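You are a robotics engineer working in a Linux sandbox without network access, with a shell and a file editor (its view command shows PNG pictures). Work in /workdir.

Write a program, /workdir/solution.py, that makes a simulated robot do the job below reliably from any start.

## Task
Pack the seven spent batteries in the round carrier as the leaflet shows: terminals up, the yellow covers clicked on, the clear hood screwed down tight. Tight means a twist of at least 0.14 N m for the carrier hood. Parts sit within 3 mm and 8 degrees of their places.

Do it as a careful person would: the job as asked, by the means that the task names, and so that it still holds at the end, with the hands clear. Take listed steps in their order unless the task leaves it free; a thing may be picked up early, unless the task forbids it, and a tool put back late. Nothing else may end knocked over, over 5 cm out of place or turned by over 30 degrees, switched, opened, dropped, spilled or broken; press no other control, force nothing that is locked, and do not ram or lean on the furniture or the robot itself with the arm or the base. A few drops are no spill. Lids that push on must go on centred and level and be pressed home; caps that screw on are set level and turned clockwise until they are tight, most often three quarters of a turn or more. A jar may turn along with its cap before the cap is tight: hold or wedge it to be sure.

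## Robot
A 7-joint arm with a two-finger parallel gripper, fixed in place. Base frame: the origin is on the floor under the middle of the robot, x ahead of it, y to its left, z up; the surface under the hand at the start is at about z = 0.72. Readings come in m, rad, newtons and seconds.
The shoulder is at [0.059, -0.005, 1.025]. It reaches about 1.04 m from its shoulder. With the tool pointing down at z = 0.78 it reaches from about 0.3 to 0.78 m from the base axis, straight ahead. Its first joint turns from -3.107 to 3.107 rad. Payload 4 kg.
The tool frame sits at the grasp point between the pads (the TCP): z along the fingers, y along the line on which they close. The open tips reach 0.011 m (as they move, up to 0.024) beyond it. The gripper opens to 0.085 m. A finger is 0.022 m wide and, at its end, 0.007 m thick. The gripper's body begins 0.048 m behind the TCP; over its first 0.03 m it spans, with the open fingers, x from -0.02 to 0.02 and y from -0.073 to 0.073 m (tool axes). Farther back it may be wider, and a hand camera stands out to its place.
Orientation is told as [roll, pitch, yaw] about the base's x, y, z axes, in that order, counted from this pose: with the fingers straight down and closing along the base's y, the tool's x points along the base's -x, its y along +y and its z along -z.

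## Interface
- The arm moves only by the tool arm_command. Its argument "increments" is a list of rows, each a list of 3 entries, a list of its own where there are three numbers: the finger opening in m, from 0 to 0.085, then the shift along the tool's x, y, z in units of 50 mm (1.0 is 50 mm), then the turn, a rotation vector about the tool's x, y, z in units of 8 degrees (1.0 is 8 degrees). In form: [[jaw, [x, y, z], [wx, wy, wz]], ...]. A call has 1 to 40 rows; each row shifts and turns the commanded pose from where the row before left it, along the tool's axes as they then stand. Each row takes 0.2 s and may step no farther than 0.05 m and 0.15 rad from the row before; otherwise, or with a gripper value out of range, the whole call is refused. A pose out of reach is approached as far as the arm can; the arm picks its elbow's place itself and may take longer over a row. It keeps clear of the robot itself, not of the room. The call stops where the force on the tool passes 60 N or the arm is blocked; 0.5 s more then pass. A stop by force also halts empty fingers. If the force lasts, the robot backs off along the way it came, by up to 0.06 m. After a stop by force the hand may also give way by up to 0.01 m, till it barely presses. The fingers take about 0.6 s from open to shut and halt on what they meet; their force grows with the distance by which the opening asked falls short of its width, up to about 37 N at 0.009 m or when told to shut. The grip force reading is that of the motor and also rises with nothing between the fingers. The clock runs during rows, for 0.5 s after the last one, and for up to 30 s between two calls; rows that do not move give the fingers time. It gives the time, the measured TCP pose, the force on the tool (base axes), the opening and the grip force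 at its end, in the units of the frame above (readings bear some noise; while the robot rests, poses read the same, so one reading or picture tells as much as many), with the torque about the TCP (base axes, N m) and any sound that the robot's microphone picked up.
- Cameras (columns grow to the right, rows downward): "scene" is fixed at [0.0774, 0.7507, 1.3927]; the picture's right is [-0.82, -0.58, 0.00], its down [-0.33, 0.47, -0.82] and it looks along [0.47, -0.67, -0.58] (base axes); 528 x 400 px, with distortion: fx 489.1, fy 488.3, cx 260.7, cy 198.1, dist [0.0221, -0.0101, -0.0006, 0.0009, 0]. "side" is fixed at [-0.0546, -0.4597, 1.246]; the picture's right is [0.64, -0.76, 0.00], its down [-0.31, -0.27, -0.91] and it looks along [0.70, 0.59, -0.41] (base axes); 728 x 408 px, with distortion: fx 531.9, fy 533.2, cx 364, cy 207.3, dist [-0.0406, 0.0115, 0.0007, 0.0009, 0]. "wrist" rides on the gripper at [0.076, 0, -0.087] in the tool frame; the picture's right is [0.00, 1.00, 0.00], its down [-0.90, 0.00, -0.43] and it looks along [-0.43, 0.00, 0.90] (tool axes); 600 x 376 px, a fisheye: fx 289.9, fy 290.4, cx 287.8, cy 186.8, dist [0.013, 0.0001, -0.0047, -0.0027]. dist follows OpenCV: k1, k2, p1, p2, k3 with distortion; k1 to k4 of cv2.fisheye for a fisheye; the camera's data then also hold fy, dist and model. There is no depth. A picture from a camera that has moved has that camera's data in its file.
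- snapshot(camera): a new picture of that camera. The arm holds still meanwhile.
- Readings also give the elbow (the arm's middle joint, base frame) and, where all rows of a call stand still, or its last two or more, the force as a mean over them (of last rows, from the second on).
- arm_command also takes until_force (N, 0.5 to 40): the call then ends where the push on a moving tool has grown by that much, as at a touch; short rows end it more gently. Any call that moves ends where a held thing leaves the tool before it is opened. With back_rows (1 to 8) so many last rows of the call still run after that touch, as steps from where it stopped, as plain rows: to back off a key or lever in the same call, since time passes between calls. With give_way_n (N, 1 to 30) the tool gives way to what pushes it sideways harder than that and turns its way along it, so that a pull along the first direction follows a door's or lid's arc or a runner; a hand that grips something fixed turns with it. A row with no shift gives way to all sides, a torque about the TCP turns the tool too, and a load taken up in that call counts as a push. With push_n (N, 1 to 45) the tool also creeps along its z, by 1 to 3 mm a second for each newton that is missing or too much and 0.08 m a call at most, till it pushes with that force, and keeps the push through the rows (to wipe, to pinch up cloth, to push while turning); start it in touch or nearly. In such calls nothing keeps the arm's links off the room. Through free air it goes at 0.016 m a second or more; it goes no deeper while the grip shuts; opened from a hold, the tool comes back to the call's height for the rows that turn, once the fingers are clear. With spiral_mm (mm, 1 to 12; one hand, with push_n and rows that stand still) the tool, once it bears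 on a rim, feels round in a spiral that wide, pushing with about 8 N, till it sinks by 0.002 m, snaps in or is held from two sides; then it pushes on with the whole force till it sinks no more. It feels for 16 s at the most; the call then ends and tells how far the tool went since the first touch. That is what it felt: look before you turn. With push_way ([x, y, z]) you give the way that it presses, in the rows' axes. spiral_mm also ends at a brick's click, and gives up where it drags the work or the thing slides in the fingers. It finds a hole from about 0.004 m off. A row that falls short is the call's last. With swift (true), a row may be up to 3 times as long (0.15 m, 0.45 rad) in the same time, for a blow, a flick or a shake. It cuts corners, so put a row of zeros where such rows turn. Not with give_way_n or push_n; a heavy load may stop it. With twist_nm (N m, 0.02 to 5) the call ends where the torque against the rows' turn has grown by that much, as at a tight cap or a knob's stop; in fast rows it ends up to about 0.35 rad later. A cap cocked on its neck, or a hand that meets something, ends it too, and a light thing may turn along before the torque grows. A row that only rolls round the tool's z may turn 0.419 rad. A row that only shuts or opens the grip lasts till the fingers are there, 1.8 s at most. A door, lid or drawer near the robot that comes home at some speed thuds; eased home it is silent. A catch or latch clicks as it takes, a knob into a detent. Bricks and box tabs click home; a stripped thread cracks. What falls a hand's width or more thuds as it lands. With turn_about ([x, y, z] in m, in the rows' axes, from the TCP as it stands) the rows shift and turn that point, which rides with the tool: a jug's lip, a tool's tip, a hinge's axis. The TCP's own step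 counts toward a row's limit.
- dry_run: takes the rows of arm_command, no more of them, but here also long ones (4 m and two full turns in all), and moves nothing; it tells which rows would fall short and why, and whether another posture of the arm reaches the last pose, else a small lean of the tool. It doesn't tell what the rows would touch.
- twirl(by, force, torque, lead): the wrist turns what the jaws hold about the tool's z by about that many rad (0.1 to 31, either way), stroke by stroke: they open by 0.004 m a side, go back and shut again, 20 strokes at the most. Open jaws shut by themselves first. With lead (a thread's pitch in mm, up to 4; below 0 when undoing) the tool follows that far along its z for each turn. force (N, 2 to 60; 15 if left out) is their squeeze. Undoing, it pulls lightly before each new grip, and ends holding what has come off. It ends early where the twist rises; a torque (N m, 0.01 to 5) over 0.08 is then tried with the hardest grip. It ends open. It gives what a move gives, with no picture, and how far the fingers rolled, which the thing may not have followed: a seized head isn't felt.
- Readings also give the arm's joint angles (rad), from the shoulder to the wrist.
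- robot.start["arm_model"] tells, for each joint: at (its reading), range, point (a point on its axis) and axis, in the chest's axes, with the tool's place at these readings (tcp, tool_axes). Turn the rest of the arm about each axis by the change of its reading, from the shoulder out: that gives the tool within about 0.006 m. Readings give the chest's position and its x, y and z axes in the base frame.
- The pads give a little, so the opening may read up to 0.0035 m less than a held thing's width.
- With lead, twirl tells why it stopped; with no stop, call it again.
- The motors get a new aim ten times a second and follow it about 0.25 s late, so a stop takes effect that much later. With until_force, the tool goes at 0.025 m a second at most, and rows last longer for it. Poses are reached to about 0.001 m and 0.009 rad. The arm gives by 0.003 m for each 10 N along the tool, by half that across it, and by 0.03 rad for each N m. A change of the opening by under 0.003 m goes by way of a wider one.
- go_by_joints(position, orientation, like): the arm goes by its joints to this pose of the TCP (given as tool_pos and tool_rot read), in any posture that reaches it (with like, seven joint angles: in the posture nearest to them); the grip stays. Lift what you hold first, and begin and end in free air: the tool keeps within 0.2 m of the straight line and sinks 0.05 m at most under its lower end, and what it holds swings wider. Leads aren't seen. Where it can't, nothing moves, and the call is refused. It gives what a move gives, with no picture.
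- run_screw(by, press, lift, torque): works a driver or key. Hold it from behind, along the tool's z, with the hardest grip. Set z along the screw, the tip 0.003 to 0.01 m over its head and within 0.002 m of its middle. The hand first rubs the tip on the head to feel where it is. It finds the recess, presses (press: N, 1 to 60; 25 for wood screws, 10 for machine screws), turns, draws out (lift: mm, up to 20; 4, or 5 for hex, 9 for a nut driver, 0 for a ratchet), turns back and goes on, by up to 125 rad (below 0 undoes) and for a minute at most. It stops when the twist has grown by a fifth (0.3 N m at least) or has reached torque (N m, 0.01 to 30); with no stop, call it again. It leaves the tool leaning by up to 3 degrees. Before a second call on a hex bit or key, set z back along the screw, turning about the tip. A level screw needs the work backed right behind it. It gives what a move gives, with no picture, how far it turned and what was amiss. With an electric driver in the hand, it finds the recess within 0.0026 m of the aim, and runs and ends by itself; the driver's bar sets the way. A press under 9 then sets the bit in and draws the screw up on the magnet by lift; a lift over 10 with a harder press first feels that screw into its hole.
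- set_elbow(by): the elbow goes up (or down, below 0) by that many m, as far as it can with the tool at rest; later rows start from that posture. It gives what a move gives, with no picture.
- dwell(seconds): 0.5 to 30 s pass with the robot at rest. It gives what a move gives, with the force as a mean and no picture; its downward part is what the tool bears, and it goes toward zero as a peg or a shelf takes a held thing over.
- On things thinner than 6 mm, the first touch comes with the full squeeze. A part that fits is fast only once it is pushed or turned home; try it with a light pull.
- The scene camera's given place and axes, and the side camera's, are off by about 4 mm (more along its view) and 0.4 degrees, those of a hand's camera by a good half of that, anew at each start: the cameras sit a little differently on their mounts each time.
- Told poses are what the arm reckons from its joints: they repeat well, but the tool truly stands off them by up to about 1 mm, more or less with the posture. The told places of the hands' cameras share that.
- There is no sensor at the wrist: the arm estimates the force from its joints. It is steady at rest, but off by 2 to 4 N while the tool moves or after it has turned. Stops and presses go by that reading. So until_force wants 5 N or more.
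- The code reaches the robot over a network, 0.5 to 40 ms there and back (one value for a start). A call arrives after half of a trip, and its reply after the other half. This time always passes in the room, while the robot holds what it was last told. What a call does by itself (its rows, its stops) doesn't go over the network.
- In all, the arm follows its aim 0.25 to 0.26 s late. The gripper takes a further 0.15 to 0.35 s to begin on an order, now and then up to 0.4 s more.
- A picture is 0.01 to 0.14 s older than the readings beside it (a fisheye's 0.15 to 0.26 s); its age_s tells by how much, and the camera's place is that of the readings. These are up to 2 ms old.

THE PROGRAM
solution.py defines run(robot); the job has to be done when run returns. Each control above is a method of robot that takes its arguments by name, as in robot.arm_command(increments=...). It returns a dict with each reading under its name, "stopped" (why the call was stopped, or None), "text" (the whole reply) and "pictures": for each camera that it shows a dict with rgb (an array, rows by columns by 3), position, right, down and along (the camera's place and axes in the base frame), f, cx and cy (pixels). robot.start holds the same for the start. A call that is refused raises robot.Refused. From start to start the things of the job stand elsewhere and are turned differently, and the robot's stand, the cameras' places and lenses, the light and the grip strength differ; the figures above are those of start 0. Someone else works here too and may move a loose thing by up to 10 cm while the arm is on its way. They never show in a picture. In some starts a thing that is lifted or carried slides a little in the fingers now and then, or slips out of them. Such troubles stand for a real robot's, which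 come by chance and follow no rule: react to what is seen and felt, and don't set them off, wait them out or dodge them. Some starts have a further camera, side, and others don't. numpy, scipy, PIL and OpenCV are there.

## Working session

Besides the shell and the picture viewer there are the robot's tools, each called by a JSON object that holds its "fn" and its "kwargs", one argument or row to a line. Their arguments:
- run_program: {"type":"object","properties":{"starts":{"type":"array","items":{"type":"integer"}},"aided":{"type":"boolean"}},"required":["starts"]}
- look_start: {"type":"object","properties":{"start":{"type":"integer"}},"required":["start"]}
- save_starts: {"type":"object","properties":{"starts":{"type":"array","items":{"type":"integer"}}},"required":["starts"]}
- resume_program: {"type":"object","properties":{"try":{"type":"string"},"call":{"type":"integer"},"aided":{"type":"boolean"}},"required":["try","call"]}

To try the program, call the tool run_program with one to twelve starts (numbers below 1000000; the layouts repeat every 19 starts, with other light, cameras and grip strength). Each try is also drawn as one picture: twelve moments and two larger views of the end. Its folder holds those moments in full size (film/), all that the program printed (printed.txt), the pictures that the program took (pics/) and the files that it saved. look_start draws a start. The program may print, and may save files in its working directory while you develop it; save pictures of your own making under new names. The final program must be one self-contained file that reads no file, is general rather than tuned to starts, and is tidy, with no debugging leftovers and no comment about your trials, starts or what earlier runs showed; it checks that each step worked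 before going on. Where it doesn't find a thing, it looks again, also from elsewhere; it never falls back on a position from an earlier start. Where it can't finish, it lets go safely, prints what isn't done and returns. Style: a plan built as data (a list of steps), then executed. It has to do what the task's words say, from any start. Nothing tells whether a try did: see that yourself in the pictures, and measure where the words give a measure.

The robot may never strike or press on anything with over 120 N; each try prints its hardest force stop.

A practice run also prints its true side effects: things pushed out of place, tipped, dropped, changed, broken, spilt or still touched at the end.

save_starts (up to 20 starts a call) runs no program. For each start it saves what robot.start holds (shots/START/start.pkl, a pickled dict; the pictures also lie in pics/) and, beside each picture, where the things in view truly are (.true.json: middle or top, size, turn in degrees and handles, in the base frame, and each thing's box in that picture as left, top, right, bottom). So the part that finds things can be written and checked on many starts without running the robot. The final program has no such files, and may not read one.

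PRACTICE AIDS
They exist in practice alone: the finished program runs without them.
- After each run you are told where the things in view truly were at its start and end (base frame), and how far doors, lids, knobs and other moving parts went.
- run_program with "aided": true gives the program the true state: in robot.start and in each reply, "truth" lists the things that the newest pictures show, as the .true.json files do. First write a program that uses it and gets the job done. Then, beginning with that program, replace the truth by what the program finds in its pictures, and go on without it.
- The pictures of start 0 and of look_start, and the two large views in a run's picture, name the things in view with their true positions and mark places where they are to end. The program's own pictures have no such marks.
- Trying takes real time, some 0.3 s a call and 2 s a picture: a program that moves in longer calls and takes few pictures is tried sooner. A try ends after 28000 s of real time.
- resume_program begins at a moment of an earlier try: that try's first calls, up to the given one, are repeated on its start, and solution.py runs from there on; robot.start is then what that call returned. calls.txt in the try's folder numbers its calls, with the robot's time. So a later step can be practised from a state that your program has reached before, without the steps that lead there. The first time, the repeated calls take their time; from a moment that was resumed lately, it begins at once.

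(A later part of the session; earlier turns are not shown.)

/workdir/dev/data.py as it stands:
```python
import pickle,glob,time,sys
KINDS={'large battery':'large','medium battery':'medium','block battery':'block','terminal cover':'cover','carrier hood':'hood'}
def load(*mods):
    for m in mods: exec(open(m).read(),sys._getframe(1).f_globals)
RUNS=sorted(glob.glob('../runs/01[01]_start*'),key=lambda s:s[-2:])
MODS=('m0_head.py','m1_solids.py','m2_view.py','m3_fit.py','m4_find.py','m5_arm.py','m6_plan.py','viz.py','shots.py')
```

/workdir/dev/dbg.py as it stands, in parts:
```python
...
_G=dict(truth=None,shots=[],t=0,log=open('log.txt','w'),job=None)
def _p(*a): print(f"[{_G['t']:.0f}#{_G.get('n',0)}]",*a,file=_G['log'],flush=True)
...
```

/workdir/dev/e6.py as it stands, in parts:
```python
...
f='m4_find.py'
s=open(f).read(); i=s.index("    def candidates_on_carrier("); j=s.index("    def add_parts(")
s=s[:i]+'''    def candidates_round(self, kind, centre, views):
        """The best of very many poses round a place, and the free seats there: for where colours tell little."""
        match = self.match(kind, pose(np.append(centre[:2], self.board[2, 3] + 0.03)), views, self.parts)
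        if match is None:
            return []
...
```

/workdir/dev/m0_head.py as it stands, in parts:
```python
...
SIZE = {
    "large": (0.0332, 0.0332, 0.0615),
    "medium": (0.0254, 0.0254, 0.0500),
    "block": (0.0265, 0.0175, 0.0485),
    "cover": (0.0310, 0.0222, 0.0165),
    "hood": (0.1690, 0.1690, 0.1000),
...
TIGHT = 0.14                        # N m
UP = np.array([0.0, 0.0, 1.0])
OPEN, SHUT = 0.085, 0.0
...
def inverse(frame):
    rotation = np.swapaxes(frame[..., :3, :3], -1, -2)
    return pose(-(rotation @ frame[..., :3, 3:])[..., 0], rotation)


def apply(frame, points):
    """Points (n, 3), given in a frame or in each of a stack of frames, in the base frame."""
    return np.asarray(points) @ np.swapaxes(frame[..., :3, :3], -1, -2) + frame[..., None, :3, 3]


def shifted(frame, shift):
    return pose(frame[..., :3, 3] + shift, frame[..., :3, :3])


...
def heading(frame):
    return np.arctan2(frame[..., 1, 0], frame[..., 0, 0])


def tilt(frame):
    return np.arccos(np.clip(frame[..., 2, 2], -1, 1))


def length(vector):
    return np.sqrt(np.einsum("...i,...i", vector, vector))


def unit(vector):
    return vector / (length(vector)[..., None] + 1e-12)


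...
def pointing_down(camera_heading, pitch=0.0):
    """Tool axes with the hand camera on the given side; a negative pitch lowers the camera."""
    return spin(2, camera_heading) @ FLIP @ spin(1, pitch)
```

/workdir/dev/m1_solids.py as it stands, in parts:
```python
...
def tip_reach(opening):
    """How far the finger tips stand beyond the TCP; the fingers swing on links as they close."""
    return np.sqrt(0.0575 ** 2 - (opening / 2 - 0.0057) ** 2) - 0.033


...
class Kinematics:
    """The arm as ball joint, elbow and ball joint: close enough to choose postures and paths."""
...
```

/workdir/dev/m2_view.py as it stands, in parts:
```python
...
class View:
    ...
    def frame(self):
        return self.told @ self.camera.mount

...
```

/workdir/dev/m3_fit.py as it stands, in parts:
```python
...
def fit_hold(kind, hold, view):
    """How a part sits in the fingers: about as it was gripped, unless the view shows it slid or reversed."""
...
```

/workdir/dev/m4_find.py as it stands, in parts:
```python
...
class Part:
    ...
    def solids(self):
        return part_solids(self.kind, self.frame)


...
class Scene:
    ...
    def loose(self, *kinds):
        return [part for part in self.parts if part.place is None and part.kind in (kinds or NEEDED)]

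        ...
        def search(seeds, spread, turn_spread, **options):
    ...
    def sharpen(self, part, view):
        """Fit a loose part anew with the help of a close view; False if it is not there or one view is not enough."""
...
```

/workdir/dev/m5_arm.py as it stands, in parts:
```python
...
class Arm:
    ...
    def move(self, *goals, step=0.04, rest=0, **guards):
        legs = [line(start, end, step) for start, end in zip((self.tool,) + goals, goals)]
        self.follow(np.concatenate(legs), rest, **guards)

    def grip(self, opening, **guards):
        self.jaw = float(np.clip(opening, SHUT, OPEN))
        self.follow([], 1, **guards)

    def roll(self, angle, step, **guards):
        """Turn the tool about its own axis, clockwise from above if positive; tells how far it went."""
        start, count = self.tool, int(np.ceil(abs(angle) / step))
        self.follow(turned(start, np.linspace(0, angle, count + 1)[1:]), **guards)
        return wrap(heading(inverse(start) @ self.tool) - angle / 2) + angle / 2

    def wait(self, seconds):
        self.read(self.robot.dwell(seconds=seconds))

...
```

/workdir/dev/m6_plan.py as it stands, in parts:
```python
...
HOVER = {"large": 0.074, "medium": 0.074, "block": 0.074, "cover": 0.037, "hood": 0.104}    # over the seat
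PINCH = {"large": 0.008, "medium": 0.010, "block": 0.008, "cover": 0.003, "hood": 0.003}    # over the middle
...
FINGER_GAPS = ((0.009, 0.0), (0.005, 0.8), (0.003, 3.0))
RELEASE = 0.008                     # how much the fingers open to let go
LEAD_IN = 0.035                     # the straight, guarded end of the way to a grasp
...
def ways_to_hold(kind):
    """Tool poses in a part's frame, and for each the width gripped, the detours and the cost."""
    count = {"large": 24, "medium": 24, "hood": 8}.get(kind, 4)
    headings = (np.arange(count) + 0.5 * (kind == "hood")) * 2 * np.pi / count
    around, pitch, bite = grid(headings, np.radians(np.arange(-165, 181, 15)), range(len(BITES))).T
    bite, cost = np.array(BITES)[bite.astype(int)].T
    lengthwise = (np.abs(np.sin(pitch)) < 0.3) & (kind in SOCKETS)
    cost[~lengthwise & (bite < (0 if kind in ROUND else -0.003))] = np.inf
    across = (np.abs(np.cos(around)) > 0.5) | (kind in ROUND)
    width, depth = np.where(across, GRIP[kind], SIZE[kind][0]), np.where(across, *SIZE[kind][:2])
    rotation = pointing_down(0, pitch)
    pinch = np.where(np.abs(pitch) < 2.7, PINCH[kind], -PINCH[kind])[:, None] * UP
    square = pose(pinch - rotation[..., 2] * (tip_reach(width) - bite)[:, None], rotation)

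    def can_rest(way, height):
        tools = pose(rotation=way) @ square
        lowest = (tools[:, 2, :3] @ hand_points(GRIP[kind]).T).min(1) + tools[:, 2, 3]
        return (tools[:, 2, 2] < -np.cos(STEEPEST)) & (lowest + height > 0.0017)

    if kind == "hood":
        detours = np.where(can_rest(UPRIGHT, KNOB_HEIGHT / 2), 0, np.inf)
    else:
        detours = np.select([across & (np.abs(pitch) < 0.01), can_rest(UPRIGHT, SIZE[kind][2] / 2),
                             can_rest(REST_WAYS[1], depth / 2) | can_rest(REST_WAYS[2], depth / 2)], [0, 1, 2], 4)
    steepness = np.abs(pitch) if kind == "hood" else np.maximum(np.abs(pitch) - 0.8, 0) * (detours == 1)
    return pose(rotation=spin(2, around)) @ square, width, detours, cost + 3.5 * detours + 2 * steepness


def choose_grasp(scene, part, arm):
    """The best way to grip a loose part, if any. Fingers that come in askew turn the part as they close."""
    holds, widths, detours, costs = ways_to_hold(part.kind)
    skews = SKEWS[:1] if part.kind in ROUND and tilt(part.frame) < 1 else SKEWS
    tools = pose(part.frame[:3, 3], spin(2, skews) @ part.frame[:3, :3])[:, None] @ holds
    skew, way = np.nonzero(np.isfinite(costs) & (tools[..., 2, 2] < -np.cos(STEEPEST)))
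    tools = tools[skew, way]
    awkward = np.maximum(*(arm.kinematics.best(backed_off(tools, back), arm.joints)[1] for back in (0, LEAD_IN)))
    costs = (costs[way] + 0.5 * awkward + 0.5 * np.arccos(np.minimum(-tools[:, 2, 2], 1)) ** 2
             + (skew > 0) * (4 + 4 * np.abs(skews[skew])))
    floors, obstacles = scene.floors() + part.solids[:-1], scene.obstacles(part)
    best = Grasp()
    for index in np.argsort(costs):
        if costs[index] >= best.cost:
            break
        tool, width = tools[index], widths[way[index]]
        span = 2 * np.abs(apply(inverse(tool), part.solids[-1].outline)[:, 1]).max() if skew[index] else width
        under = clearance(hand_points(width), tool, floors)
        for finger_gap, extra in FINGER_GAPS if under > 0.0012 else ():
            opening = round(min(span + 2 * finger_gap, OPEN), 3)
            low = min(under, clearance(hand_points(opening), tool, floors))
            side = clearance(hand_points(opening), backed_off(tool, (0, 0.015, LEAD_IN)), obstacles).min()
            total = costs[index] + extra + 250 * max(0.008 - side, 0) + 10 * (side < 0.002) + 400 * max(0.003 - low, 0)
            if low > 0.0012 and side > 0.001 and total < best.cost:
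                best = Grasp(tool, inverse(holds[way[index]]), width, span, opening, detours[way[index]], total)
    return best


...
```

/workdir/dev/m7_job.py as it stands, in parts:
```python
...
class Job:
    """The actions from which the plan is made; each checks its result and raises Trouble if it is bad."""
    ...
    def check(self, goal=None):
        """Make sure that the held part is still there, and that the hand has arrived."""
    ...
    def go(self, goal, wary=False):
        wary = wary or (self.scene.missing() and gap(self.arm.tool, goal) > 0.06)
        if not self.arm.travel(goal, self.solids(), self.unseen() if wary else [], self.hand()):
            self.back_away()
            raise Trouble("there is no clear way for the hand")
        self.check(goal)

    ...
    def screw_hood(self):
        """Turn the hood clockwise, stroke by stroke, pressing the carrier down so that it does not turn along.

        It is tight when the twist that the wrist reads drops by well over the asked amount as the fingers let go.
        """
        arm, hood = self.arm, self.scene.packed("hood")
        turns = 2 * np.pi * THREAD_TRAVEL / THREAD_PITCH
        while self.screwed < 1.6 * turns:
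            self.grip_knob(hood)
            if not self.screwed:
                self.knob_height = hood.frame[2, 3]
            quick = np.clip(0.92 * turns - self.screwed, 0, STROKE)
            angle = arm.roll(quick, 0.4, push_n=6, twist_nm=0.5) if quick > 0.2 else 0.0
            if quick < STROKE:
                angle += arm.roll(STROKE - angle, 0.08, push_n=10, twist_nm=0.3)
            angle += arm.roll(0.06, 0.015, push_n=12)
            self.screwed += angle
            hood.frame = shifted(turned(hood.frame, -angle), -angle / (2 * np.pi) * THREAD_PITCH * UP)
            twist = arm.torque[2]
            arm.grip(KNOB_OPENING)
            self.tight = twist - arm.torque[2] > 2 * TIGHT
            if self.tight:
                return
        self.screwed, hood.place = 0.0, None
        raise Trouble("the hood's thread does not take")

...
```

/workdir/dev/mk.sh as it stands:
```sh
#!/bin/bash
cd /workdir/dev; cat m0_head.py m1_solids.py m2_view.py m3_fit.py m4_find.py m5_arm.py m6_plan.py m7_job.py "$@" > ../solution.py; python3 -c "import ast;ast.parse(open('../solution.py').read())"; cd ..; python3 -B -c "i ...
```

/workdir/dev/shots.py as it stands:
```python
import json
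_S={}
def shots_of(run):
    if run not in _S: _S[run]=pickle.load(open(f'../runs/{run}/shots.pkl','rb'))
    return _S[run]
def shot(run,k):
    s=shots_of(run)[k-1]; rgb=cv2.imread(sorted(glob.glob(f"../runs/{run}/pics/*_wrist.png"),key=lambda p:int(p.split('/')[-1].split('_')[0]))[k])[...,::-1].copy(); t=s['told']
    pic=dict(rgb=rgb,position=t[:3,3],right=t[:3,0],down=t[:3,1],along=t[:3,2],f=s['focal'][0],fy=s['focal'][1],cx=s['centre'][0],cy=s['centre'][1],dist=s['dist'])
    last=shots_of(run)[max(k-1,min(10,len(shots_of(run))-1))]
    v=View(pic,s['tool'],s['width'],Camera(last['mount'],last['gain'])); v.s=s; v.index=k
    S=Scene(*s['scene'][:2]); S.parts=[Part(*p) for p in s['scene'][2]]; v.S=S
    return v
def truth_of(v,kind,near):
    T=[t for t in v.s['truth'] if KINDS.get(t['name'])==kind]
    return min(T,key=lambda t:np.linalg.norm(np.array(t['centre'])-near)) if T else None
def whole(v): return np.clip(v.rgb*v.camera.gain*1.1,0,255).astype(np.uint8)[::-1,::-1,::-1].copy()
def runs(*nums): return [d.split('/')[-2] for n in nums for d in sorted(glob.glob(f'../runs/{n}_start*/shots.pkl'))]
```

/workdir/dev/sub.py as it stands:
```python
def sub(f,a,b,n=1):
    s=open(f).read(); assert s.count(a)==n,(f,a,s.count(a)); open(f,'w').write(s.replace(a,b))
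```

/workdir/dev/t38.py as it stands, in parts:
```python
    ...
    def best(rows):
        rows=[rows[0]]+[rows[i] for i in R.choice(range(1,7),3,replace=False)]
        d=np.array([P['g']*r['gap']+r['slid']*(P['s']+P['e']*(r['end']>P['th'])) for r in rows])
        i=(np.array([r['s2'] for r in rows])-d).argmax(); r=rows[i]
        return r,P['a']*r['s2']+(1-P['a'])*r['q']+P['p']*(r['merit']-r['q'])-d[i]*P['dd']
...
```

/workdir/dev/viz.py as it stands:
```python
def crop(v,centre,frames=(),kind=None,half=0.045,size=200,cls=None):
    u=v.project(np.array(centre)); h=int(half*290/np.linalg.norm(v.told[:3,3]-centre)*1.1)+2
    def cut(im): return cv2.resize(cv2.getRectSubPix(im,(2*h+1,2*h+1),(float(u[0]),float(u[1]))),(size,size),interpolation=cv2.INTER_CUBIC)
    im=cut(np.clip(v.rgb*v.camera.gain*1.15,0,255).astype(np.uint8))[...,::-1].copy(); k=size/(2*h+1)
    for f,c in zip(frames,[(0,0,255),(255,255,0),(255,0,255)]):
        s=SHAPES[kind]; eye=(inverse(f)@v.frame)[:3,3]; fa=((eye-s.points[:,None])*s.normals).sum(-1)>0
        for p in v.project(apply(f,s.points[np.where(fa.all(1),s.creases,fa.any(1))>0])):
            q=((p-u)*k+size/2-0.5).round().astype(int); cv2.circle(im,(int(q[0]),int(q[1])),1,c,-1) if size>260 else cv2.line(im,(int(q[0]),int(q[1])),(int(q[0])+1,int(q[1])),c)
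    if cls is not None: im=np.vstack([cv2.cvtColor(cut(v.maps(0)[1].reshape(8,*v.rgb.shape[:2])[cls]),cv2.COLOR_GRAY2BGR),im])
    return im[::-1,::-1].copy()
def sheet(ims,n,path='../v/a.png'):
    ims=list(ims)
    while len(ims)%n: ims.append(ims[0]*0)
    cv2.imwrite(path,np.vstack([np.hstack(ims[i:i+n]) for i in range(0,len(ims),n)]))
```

```bash
cd /workdir/runs; awk -F'[][#]' '$2>520 && $2<625' 017_start105/log.txt | cut -c1-220; echo;  awk -F'[][#]' '$2>60 && $2<150' 017_start102/log.txt | cut -c1-200
```

```text
[527#268]  sharpen pic54 cover True [0.56  0.015 0.728] moved (-1.6 0.5 -4.5) q=0.83 tilt 0 
[527#268]   carrier pic54 True moved (-0.2 0.6 0.5) q=0.62 shown=0.25 
[539#273]  picked d0 cost 2.2 w=0.0235 tooltilt 0
[541#275]   hold pic55 (-2.6 0.1 0.1) pitch 0.5 q=0.58 
[541#275]   carrier pic55 True moved (-0.2 -0.3 -0.6) q=0.68 shown=0.21 
[547#279]      arm_  z=0.819 F=[-0.1, 0.2, 0.3] Tz=0.05 w=0.0233 ff=38.8 stopped in row 7: the force on the tool changed 
[547#279]   lowered short=7.0 lateral (0.9 0.4)
[553#280]      arm_ {'push_n': 18, 'spiral_mm': 4} z=0.8084 F=[0.3, 0.2, 1.0] Tz=0.02 w=0.0233 ff=38.1 the tool went since the first touch: [-0.0022, -0.0029, -0.01] stopped in row 5: it sank and bears again, or is
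[556#283]   hold pic56 (-0.5 -0.0 -0.1) pitch -0.2 q=0.66 
[556#283]   carrier pic56 True moved (0.3 -0.0 0.0) q=0.69 shown=0.21 
[561#287]      arm_  z=0.8183 F=[0.6, -0.5, 2.0] Tz=-0.08 w=0.0233 ff=39.1 stopped in row 7: the force on the tool changed 
[561#287]   lowered short=6.4 lateral (0.4 0.0)
[567#288]      arm_ {'push_n': 18, 'spiral_mm': 4} z=0.808 F=[-0.2, -0.2, 1.5] Tz=0.11 w=0.0233 ff=38.1 the tool went since the first touch: [-0.0014, -0.0032, -0.0099] stopped in row 5: it sank and bears again, or is
[569#291]   hold pic57 (-0.0 -0.1 -0.1) pitch -0.3 q=0.66 
[569#291]   carrier pic57 True moved (0.0 0.0 -0.2) q=0.71 shown=0.22 
[574#295]      arm_  z=0.8178 F=[-0.8, 0.7, 2.8] Tz=0.08 w=0.0228 ff=38.9 stopped in row 7: the force on the tool changed 
[574#295]   lowered short=6.1 lateral (-0.1 0.3)
[581#296]      arm_ {'push_n': 18, 'spiral_mm': 4} z=0.8082 F=[-1.2, 1.6, 1.6] Tz=0.01 w=0.0228 ff=39.1 the tool went since the first touch: [-0.0013, -0.0038, -0.0092] stopped in row 5: it sank and bears again, or is
[582#297] TROUBLE the cover does not go into its seat
[582#297]  put_down
[584#299]   hold pic58 (0.6 0.1 -1.9) pitch -3.5 q=0.77 
[590#303]      arm_  z=0.7632 F=[-0.3, -0.1, -1.4] Tz=-0.01 w=0.0228 ff=38.5 stopped in row 6: the force on the tool changed 
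[590#303]   lowered short=-0.3 lateral (0.9 1.1)
[595#306] PACK cover 5
[595#306] SEARCH {} [[0.672, 0.072, 0.791]]
[596#308]  sharpen pic59 cover True [0.604 0.012 0.737] moved (-0.6 -0.6 -0.1) q=0.88 tilt 0 
[602#312]  picked d0 cost 0.0 w=0.0223 tooltilt 0
[604#314]   hold pic60 (-0.1 -0.4 1.8) pitch 2.1 q=0.74 
[604#314]   carrier pic60 True moved (-0.4 -0.1 -0.0) q=0.68 shown=0.21 
[609#318]      arm_  z=0.8033 F=[0.6, -0.5, 1.1] Tz=0.16 w=0.0223 ff=38.9 heard: snap stopped in row 9: the force on the tool changed 
[609#318]   lowered short=-1.3 lateral (0.8 0.5)
[611#319]      arm_ {'push_n': 18} z=0.8029 F=[-3.5, -1.7, 17.6] Tz=0.08 w=0.0223 ff=39.1 
[614#322]   carrier pic61 True moved (0.3 -0.3 0.1) q=0.67 shown=0.20 
[614#322]   seated pic61 True q=0.75 
[614#322] PACK hood None
[617#324]  sharpen pic62 hood True [0.648 0.372 0.82 ] moved (-0.3 -0.5 0.0) q=0.90 tilt 0 
[624#328]  picked d0 cost 0.0 w=0.0331 tooltilt 0

[62#22]  sharpen pic10 large True [ 0.634 -0.115  0.759] moved (0.2 -0.0 0.0) q=0.54 tilt 0 
[69#26]  picked d0 cost 0.0 w=0.0333 tooltilt 0
[72#27]      arm_  z=0.8672 F=[0.8, -0.8, 1.1] Tz=-0.16 w=0.0 ff=32.5 stopped in row 9: the held thing left the tool; 
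[72#27] TROUBLE the large slipped out of the fingers
[74#28] PACK large 0
[74#28] SEARCH {'large': 1} [[0.663, 0.008, 0.816], [0.692, 0.131, 0.843]]
[90#36]   carrier pic12 True moved (-0.2 -0.3 0.1) q=0.61 shown=1.00 
[90#36] find 3 views; missing {}
[90#36]     large [0.725 0.042 0.745] q=0.67 tilt 90 
[105#38]  sharpen pic14 large True [ 0.781 -0.223  0.75 ] moved (-1.4 0.3 0.0) q=0.58 tilt 0 
[114#43] TROUBLE the fingers did not close on the large
[117#44] PACK large 0
[117#44] SEARCH {'large': 1} [[0.781, -0.223, 0.75]]
[136#52] find 3 views; missing {}
[136#52]     large [ 0.709 -0.27   0.75 ] q=0.72 tilt 0 
[147#54]  sharpen pic18 large True [ 0.709 -0.269  0.75 ] moved (0.2 0.6 0.0) q=0.69 tilt 0 
```

```bash
cd /workdir/dev; export OMP_NUM_THREADS=1 OPENBLAS_NUM_THREADS=1; sed -n '194,199p;209,214p;224,227p' ../runs/017_start104/calls.txt | cut -c1-260; cat > t40.py <<'E'
from data import *
load(*MODS)
ims=[]
for k in (39,43,47):
    v=shot('017_start104',k); p=min(v.S.loose('cover'),key=lambda p:length(p.frame[:3,3]-[.462,.041,.73])); ims.append(crop(v,p.frame[:3,3],[p.frame],'cover',size=330,half=.07))
    print(v.S.board[:3,3],np.degrees(heading(p.frame)))
v=shot('017_start104',41);ims.append(crop(v,p.frame[:3,3],[p.frame],'cover',size=330,half=.07))
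v=shot('017_start105',54); p=v.S.loose('cover')[0]; ims.append(crop(v,p.frame[:3,3],[p.frame],'cover',size=330,half=.05)); print(np.degrees(tilt(p.frame)))
for k in (55,56,58):
    v=shot('017_start105',k); kind,hold=v.s['held']; f=v.tool@fit_hold(kind,hold,v); ims.append(crop(v,f[:3,3],[f],'cover',size=330,half=.04))
sheet(ims,4)
E
python3 t40.py; grep -n "cover \[" ../runs/017_start105/log.txt
```

```text
194 338.0 s arm_command
195 340.1 s arm_command
196 341.4 s arm_command
197 342.9 s arm_command
198 343.6 s arm_command
199 346.1 s dwell
209 368.6 s arm_command
210 370.7 s arm_command
211 371.8 s arm_command
212 373.3 s arm_command
213 374.0 s arm_command
214 376.5 s dwell
224 398.1 s arm_command
225 400.4 s arm_command
226 401.7 s arm_command
227 402.8 s arm_command
[0.58488823 0.18032729 0.73019358] 120.01421912833203
[0.58488823 0.18032729 0.73019358] -59.96619641140454
[0.58488823 0.18032729 0.73019358] 120.93082913938346
150.22368269286537
6:[32#21]     cover [ 0.563 -0.077  0.728] q=0.82 tilt 0 
7:[32#21]     cover [0.562 0.015 0.733] q=0.77 tilt 150 
8:[32#21]     cover [ 0.671 -0.166  0.737] q=0.72 tilt 0 
```

View /workdir/v/a.png

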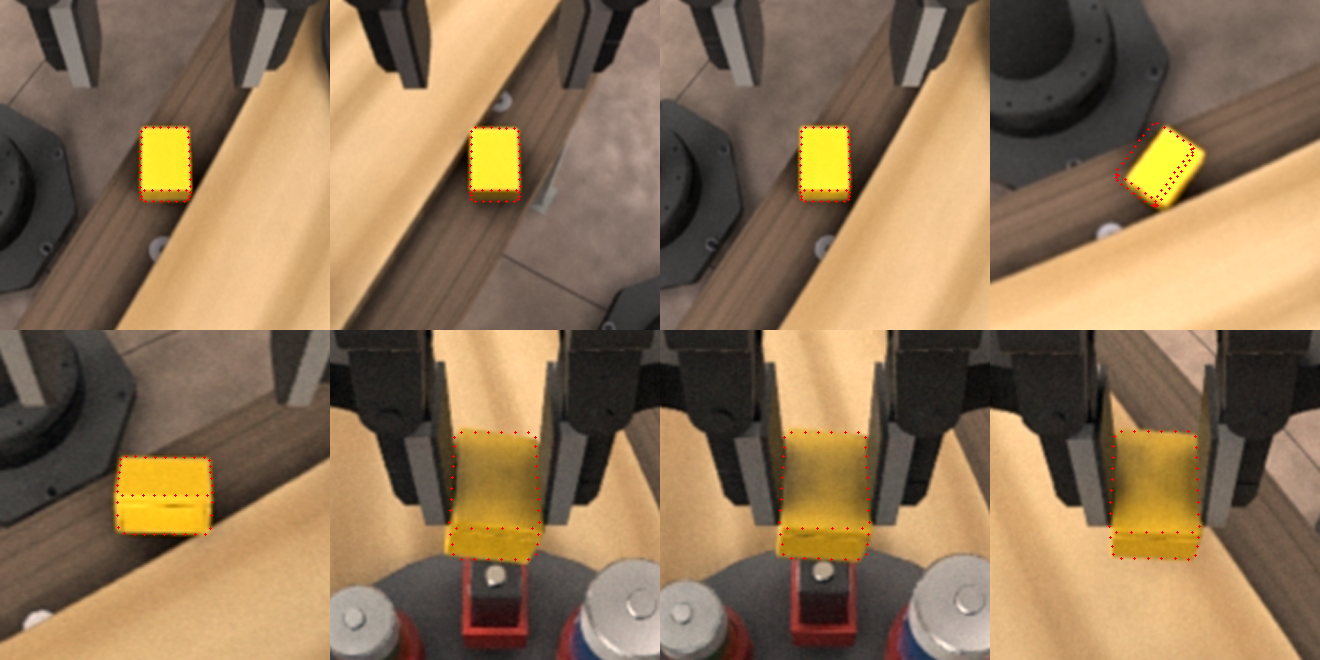

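```bash
cd /workdir/dev; grep -h -B3 " picked" ../runs/01[3-7]_start*/log.txt | grep -o "sharpen pic[0-9]* [a-z]*\|picked.*" | awk '/sharpen/{k=$3} /picked/{print k,$5}' | sort | uniq -c | awk '{s[$2]=s[$2]" "substr($3,5)"x"$1} END{for(k in s) print k,s[k]}'; grep -h -B3 " picked" ../runs/01[3-7]_start*/log.txt | grep -o "sharpen pic[0-9]* [a-z]*\|picked.*" | awk '/sharpen/{k=$3} /picked/{if(k=="cover")print $2,$4,$7}' | sort | uniq -c | tr '\n' ';'
cp ../solution.py sol_keep.py; cat > ../solution.py <<'E'
import numpy as np
from PIL import Image
def run(robot):
    print(robot.start['text'][:600])
    r=robot.snapshot(camera='wrist'); print([(t['centre'],t['tilt'],t['yaw']) for t in r['truth'] if 'cover' in t['name']])
    r=robot.arm_command(increments=[[0.0,[0,0,0],[0,0,0]]]); print(r['text'][:600])
    r=robot.snapshot(camera='wrist'); print([(t['centre'],t['tilt'],t['yaw']) for t in r['truth'] if 'cover' in t['name']])
E
```

```text
block  0175x47 0176x41 0177x33 0178x3 0262x2 0263x1 0264x9 0265x3 0266x1 0268x1 0312x1
large  0323x2 0324x9 0325x8 0327x11 0328x16 0329x14 0331x13 0332x14 0333x22
medium  0251x12 0252x30 0253x9 0255x19 0256x12 0257x14
hood  0331x11 0332x3 0333x8 0335x4 0336x4
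cover  0223x33 0224x47 0225x9 0226x5 0227x2 0228x1 0229x3 0232x1 0235x1 0315x1 0317x1
     54 d0 0.0 0;     11 d0 0.1 0;      4 d0 0.2 0;      4 d0 0.3 0;      1 d0 0.9 21;      1 d0 0.9 23;      1 d0 1.0 24;      1 d0 1.0 27;      1 d0 1.1 22;      2 d0 1.1 25;      1 d0 1.2 20;      1 d0 1.2 25;      1 d0 1.3 21;      3 d0 1.4 0;      1 d0 1.9 27;      4 d0 2.0 0;      1 d0 2.0 28;      2 d0 2.1 0;      1 d0 2.2 0;      1 d0 2.7 33;      1 d1 3.9 15;      1 d1 4.0 15;      1 d1 5.3 45;      2 d1 6.0 45;      1 d1 7.0 30;      1 d2 7.0 0;      1 d2 7.6 17;
```

{"fn": "resume_program", "kwargs": {
  "try": "017_start104",
  "call": 195,
  "aided": true
}}

```text
start 104: the program ran to its end; ended at 341 s after 3 calls; force stops 0; side effects: bat block1 cover is still touched; picture: runs/018_start104/film.png
truly, at the start (base frame, m): large battery middle [0.46, -0.023, 0.751], turned 148.0 degrees; block battery middle [0.614, -0.149, 0.744], turned 136.0 degrees; medium battery middle [0.777, -0.121, 0.745], turned 153.0 degrees; block battery middle [0.698, -0.19, 0.744], turned 173.0 degrees; large battery middle [0.584, -0.061, 0.76], turned 64.0 degrees; block battery middle [0.654, -0.104, 0.753], turned 127.0 degrees; medium battery middle [0.645, -0.042, 0.754], turned 136.0 degrees; terminal cover middle [0.617, 0.052, 0.737], turned -159.0 degrees; terminal cover middle [0.461, 0.04, 0.728], turned -60.0 degrees; terminal cover middle [0.516, -0.228, 0.728], turned -16.0 degrees; carrier hood middle [0.527, 0.427, 0.779], turned 42.0 degrees; battery carrier middle [0.585, 0.18, 0.779], turned -90.0 degrees; battery board middle [0.585, 0.18, 0.724], turned -90.0 degrees; leaflet middle [0.808, 0.163, 0.853], turned -88.0 degrees
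truly, at the end (base frame, m): large battery middle [0.534, 0.156, 0.77], turned -126.0 degrees; block battery middle [0.573, 0.125, 0.763], turned 78.0 degrees; medium battery middle [0.621, 0.136, 0.764], turned -167.0 degrees; block battery middle [0.534, 0.205, 0.763], turned 154.0 degrees; large battery middle [0.643, 0.18, 0.77], turned 153.0 degrees; block battery middle [0.621, 0.225, 0.763], turned -128.0 degrees; medium battery middle [0.573, 0.236, 0.764], turned 90.0 degrees; terminal cover middle [0.534, 0.205, 0.784], turned 154.0 degrees; terminal cover middle [0.461, 0.04, 0.728], turned -60.0 degrees; terminal cover middle [0.621, 0.225, 0.784], turned 52.0 degrees; carrier hood middle [0.527, 0.427, 0.779], turned 42.0 degrees; battery carrier middle [0.585, 0.18, 0.779], turned -90.0 degrees; battery board middle [0.585, 0.18, 0.724], turned -90.0 degrees; leaflet middle [0.808, 0.163, 0.853], turned -88.0 degrees
truly, parts that move: red carton top front flap turns from 90 (shut) to 0 (open) degrees: -52.8 at the start, -52.8 to -52.8 on the way, -52.8 at the end; green-marked carton top front flap turns from 90 (shut) to 0 (open) degrees: -1 at the start, -1 to -1 on the way, -1 at the end; plain carton top front flap turns from 90 (shut) to 0 (open) degrees: 2 at the start, 2 to 2 on the way, 2 at the end; small carton top front flap turns from 90 (shut) to 0 (open) degrees: 48.2 at the start, 48.2 to 48.2 on the way, 48.2 at the end; small carton tape length turns from 0 (shut) to 165 (open) degrees: -90 at the start, -90 to -90 on the way, -90 at the end; plain carton tape length turns from 0 (shut) to 165 (open) degrees: -90 at the start, -90 to -90 on the way, -90 at the end; green-marked carton tape length turns from 0 (shut) to 165 (open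) degrees: -90 at the start, -90 to -90 on the way, -90 at the end; small carton far side panel turns from 0 (shut) to 88 (open) degrees: 0 at the start, 0 to 0 on the way, 0 at the end
t: 340.1
tool_pos: [0.4619, 0.0407, 0.7579]
tool_rot: [0.002, 0.004, 2.103]
wrist_force: [-0.1, 1.0, -0.4]
wrist_torque: [-0.3, -0.1, -0.21]
grip_width: 0.0403
finger_force: 0.0
joint angles: [0.204, 0.686, 0.147, 2.009, -0.202, 0.459, -0.946]
elbow: [0.323, 0.0489, 1.3502]
joints allow a turn about the tool's z of: [2.967, -5.236]
chest position: [0.0001, -0.0, 1.0247]
chest axes: [[1.0, 0.0, 0.0], [0.0, 1.0, 0.0], [0.0, 0.0, 1.0]]
[([0.534, 0.205, 0.784], 0, 154.0), ([0.461, 0.04, 0.728], 0, -60.0), ([0.621, 0.225, 0.784], 0, 52.0)]
t: 341.4
tool_pos: [0.4624, 0.0407, 0.7597]
tool_rot: [0.0, 0.004, 2.103]
wrist_force: [0.1, 0.6, 3.9]
mean force: [-0.14, 0.79, 2.28]
wrist_torque: [-0.23, 0.15, -0.1]
grip_width: 0.0
finger_force: 15.3
joint angles: [0.204, 0.682, 0.148, 2.007, -0.202, 0.463, -0.946]
elbow: [0.3219, 0.0492, 1.351]
joints allow a turn about the tool's z of: [2.967, -5.236]
chest position: [0.0, -0.0, 1.0247]
chest axes: [[1.0, 0.0, 0.0001], [0.0, 1.0, 0.0], [-0.0001, 0.0, 1.0]]
[([0.534, 0.205, 0.784], 0, 154.0), ([0.461, 0.04, 0.728], 0, -60.0), ([0.621, 0.225, 0.784], 0, 52.0)]
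```

```bash
cd /workdir/dev; export OMP_NUM_THREADS=1 OPENBLAS_NUM_THREADS=1; cp sol_keep.py ../solution.py
for f in ../runs/01[3-7]_start*/log.txt; do awk -v f=${f:8:12} '/twist_nm/{g=/torque grew/?"G":"-"} /  torque .* turns/{s=s" "g$3"@"$5} END{if(s)print f,s}' $f; done
cat > e11.py <<'E'
from sub import sub
sub('m6_plan.py','''    rotation = pointing_down(0, pitch)
    pinch =''','''    behind = np.abs(np.cos(pitch)) * (SIZE[kind][2] / 2 - PINCH[kind]) + np.abs(np.sin(pitch)) * depth / 2
    cost += 4000 * np.maximum(SAFE_DEPTH - behind - bite, 0)
    rotation = pointing_down(0, pitch)
    pinch =''')
sub('m6_plan.py','''RELEASE = 0.008 ''','''SAFE_DEPTH = 0.007                  # with less of a part between them, the tips ride up over its edges
RELEASE = 0.008 ''')
E
python3 e11.py
cat > t41.py <<'E'
from data import *
load(*MODS)
import re
class A: kinematics=Kinematics(pickle.load(open(glob.glob('../shots/*/start.pkl')[0],'rb'))); joints=np.array([0,.7,0,1.3,0,1.1,0])
for run in runs('013','014','015','017'):
    for l in open(f'../runs/{run}/log.txt'):
        m=re.search(r'sharpen pic(\d+) (\w+) True \[([^]]*)\]',l)
        if m: cur=int(m.group(1)),m.group(2),np.array(m.group(3).split(),float)
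        m=re.search(r'picked d(\d) cost (\S+)',l)
        if m and cur[1]=='cover' and float(m.group(2))>1.8:
            v=shot(run,cur[0]); p=min(v.S.loose('cover'),key=lambda p:length(p.frame[:3,3]-cur[2])); v.S.sharpen(p,v)
            g=choose_grasp(v.S,p,A); top=apply(inverse(g.tool),p.solids[0].outline)[:,2].min()
            print(run,cur[0],'tilt',round(np.degrees(tilt(p.frame))),'was',m.group(1),m.group(2),'now',g.detours,round(g.cost,1),'w',g.width,round(g.span,4),'depth',round((tip_reach(g.width)-top)*1000,1),'tooltilt',round(np.degrees(np.arccos(min(1,-g.tool[2,2])))))
E
python3 t41.py
```

```text
013_start0/l  GFalse@turns GTrue@turns
013_start1/l  GFalse@turns GTrue@turns
013_start21/  GFalse@turns GTrue@turns
013_start34/  GTrue@turns
014_start41/  G0.14@turns G0.53@turns
014_start42/  G-0.03@turns G-0.03@turns G-0.05@turns G0.1@turns G0.15@turns G0.03@turns G0.48@turns
014_start44/  G0.8@turns
014_start45/  G0.1@turns G0.04@turns G-0.09@turns G0.06@turns G-0.04@turns G-0.01@turns G0.03@turns G-0.03@turns G0.05@turns G0.0@turns G-0.03@turns G0.01@turns G0.0@turns G0.01@turns G-0.06@turns G0.27@turns G0.47@turns G0.57@turns
014_start46/  G0.05@turns G-0.13@turns G0.11@turns G0.76@turns
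014_start51/  G0.01@turns G0.0@turns G0.02@turns G0.88@turns
014_start52/  G0.49@turns
015_start62/  --0.06@0.76 -0.0@1.52 --0.06@2.28 -0.0@3.04 -0.02@3.8 G0.47@4.01
015_start66/  -0.12@0.76 -0.04@1.52 --0.04@2.28 -0.14@3.04 --0.05@3.8 G0.65@4.01
015_start67/  -0.18@0.76 --0.12@1.52 -0.0@2.28 -0.03@3.04 --0.25@3.8 G0.04@4.01 G0.56@4.06
015_start68/  -0.05@0.76 -0.03@1.52 --0.02@2.28 --0.03@3.04 --0.02@3.8 G0.12@3.96 G0.85@4.0
015_start69/  --0.04@0.76 -0.03@1.52 -0.01@2.28 -0.02@3.04 -0.0@3.8 G0.21@4.03 G0.34@4.06
015_start73/  -0.12@0.76 -0.01@1.52 -0.0@2.28 -0.05@3.04 -0.0@3.8 G0.71@4.02
015_start75/  -0.09@0.76 -0.09@1.52 -0.01@2.28 --0.04@3.04 --0.06@3.8 G0.17@3.97 G0.7@4.02
017_start100  -0.05@0.76 -0.01@1.52 -0.03@2.28 --0.04@3.04 -0.08@3.8 G0.86@4.04
017_start101  -0.0@0.76 -0.02@1.52 -0.04@2.28 --0.02@3.04 -0.03@3.8 G0.2@3.98 G0.74@4.01
017_start102  -0.0@0.76 -0.0@1.52 --0.01@2.28 --0.02@3.04 -0.06@3.8 G0.19@3.99 G0.81@4.04
017_start103  -0.04@0.76 -0.05@1.52 -0.0@2.28 -0.07@3.04 -0.0@3.8 G0.73@4.01
017_start104  -0.07@0.76 --0.31@1.52 -0.12@2.28 --0.08@3.04 --0.13@3.8 G0.48@3.99
017_start105  -0.04@0.76 -0.05@1.52 -0.06@2.28 -0.06@3.04 -0.06@3.8 G0.14@4.02 G0.46@4.03
017_start106  --0.03@0.76 -0.19@1.52 -0.12@2.28 --0.02@3.04 -0.04@3.8 G0.36@4.04
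017_start107  -0.0@0.76 -0.04@1.52 -0.01@2.28 -0.01@3.04 -0.02@3.8 G0.57@4.06
013_start1 36 tilt 0 was 1 4.0 now 1 4.0 w 0.0222 0.0222 depth 14.1 tooltilt 15
013_start21 41 tilt 36 was 0 2.7 now 1 4.3 w 0.031 0.031 depth 12.9 tooltilt 21
014_start42 51 tilt 0 was 1 5.3 now 1 5.5 w 0.0222 0.0222 depth 16.7 tooltilt 45
014_start47 43 tilt 0 was 0 2.0 now 1 5.7 w 0.031 0.031 depth 9.9 tooltilt 15
015_start66 43 tilt 0 was 0 2.0 now 1 5.6 w 0.031 0.031 depth 9.9 tooltilt 15
015_start67 69 tilt 0 was 0 2.1 now 1 4.7 w 0.031 0.031 depth 9.9 tooltilt 15
015_start67 72 tilt 22 was 0 2.0 now 0 1.5 w 0.0222 0.0222 depth 7.3 tooltilt 22
015_start68 43 tilt 90 was 1 6.0 now 1 6.1 w 0.031 0.031 depth 10.6 tooltilt 45
015_start73 57 tilt 0 was 1 3.9 now 1 4.2 w 0.0222 0.0222 depth 14.1 tooltilt 15
015_start74 40 tilt 32 was 0 1.9 now 0 3.0 w 0.0222 0.0222 depth 7.3 tooltilt 32
015_start74 43 tilt 0 was 0 2.0 now 1 5.3 w 0.0222 0.0222 depth 11.1 tooltilt 15
017_start104 47 tilt 0 was 0 2.0 now 1 5.1 w 0.031 0.031 depth 7.2 tooltilt 0
017_start105 51 tilt 0 was 0 2.1 now 1 4.7 w 0.031 0.031 depth 9.9 tooltilt 15
017_start105 54 tilt 150 was 0 2.2 now 2 9.5 w 0.031 0.031 depth 14.3 tooltilt 0
017_start106 39 tilt 90 was 1 6.0 now 1 6.1 w 0.031 0.031 depth 10.6 tooltilt 45
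```

```bash
cd /workdir/dev; export OMP_NUM_THREADS=1 OPENBLAS_NUM_THREADS=1; cat > e12.py <<'E'
from sub import sub
sub('m7_job.py','''        It is tight when the twist that the wrist reads drops by well over the asked amount as the fingers let go.
''','''        It is tight when a stroke stalls and the twist drops by well over the asked amount as the fingers let go.
''')
sub('m7_job.py','''            angle += arm.roll(0.06, 0.015, push_n=12)
''','''            stalled = bool(arm.stopped)
            angle += arm.roll(0.06, 0.015, push_n=12)
''')
sub('m7_job.py','''self.tight = twist - arm.torque[2] > 2 * TIGHT''','''self.tight = stalled and twist - arm.torque[2] > 2 * TIGHT''')
sub('m6_plan.py','''            total = costs[index] + extra + 250 * max(0.008 - side, 0) + 10 * (side < 0.002) + 400 * max(0.003 - low, 0)
            if low > 0.0012 and side > 0.001 and total < best.cost:
''','''            total = costs[index] + extra + np.interp(side, *CRAMPED) + 400 * max(0.003 - low, 0)
            if low > 0.0012 and side > CRAMPED[0][0] and total < best.cost:
''')
sub('m6_plan.py','''SAFE_DEPTH = 0.007 ''','''# The room beside the hand and its cost; as a last resort the fingers may brush past what stands there.
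CRAMPED = (-0.004, 0.0005, 0.0018, 0.0022, 0.008), (90.0, 25.0, 11.0, 1.5, 0.0)
SAFE_DEPTH = 0.007 ''')
E
python3 e12.py; cat > stress2.py <<'E'

# practice only: let go of one part over the carrier's middle, to exercise the recovery
ATTEMPTS=8
_R=np.random.default_rng(); _G['when']=int(_R.choice([2,3,4,5,6,7,8,9]))
_offer=Job.offer
def _dropping(s,target,height):
    v=_offer(s,target,height)
    k=s.held.kind
    if height==HOVER[k] and _G['when']==len([p for p in s.scene.parts if p.place]):
        _G['when']=-1
        out=unit((s.held.frame-s.scene.carrier)[:3,3]*[1,1,0]); want=s.scene.carrier[:3,3]+out*.024
        d=(want-s.held.frame[:3,3])*[1,1,0]; lift=.01
        s.arm.move(shifted(s.arm.tool,lift*UP),shifted(s.arm.tool,d+lift*UP),rest=1)
        _p('DROP',k); s.arm.grip(s.arm.width+.008); s.arm.wait(.6); s.arm.move(shifted(s.arm.tool,.02*UP)); s.arm.grip(SHUT); s.check()
    return v
Job.offer=_dropping
_old_plan=make_plan
make_plan=lambda job:_old_plan(job)[:-3]
E
./mk.sh dbg.py stress2.py; python3 t41.py | awk '{print $1,$2,$9,$10}' | tr '\n' ';'
```

```text
013_start1 36 1 4.0;013_start21 41 1 4.3;014_start42 51 1 5.5;014_start47 43 1 5.7;015_start66 43 1 5.6;015_start67 69 1 4.7;015_start67 72 0 1.5;015_start68 43 1 6.1;015_start73 57 1 4.2;015_start74 40 0 3.0;015_start74 43 1 5.3;017_start104 47 1 5.1;017_start105 51 1 4.7;017_start105 54 2 9.5;017_start106 39 1 6.1;
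```

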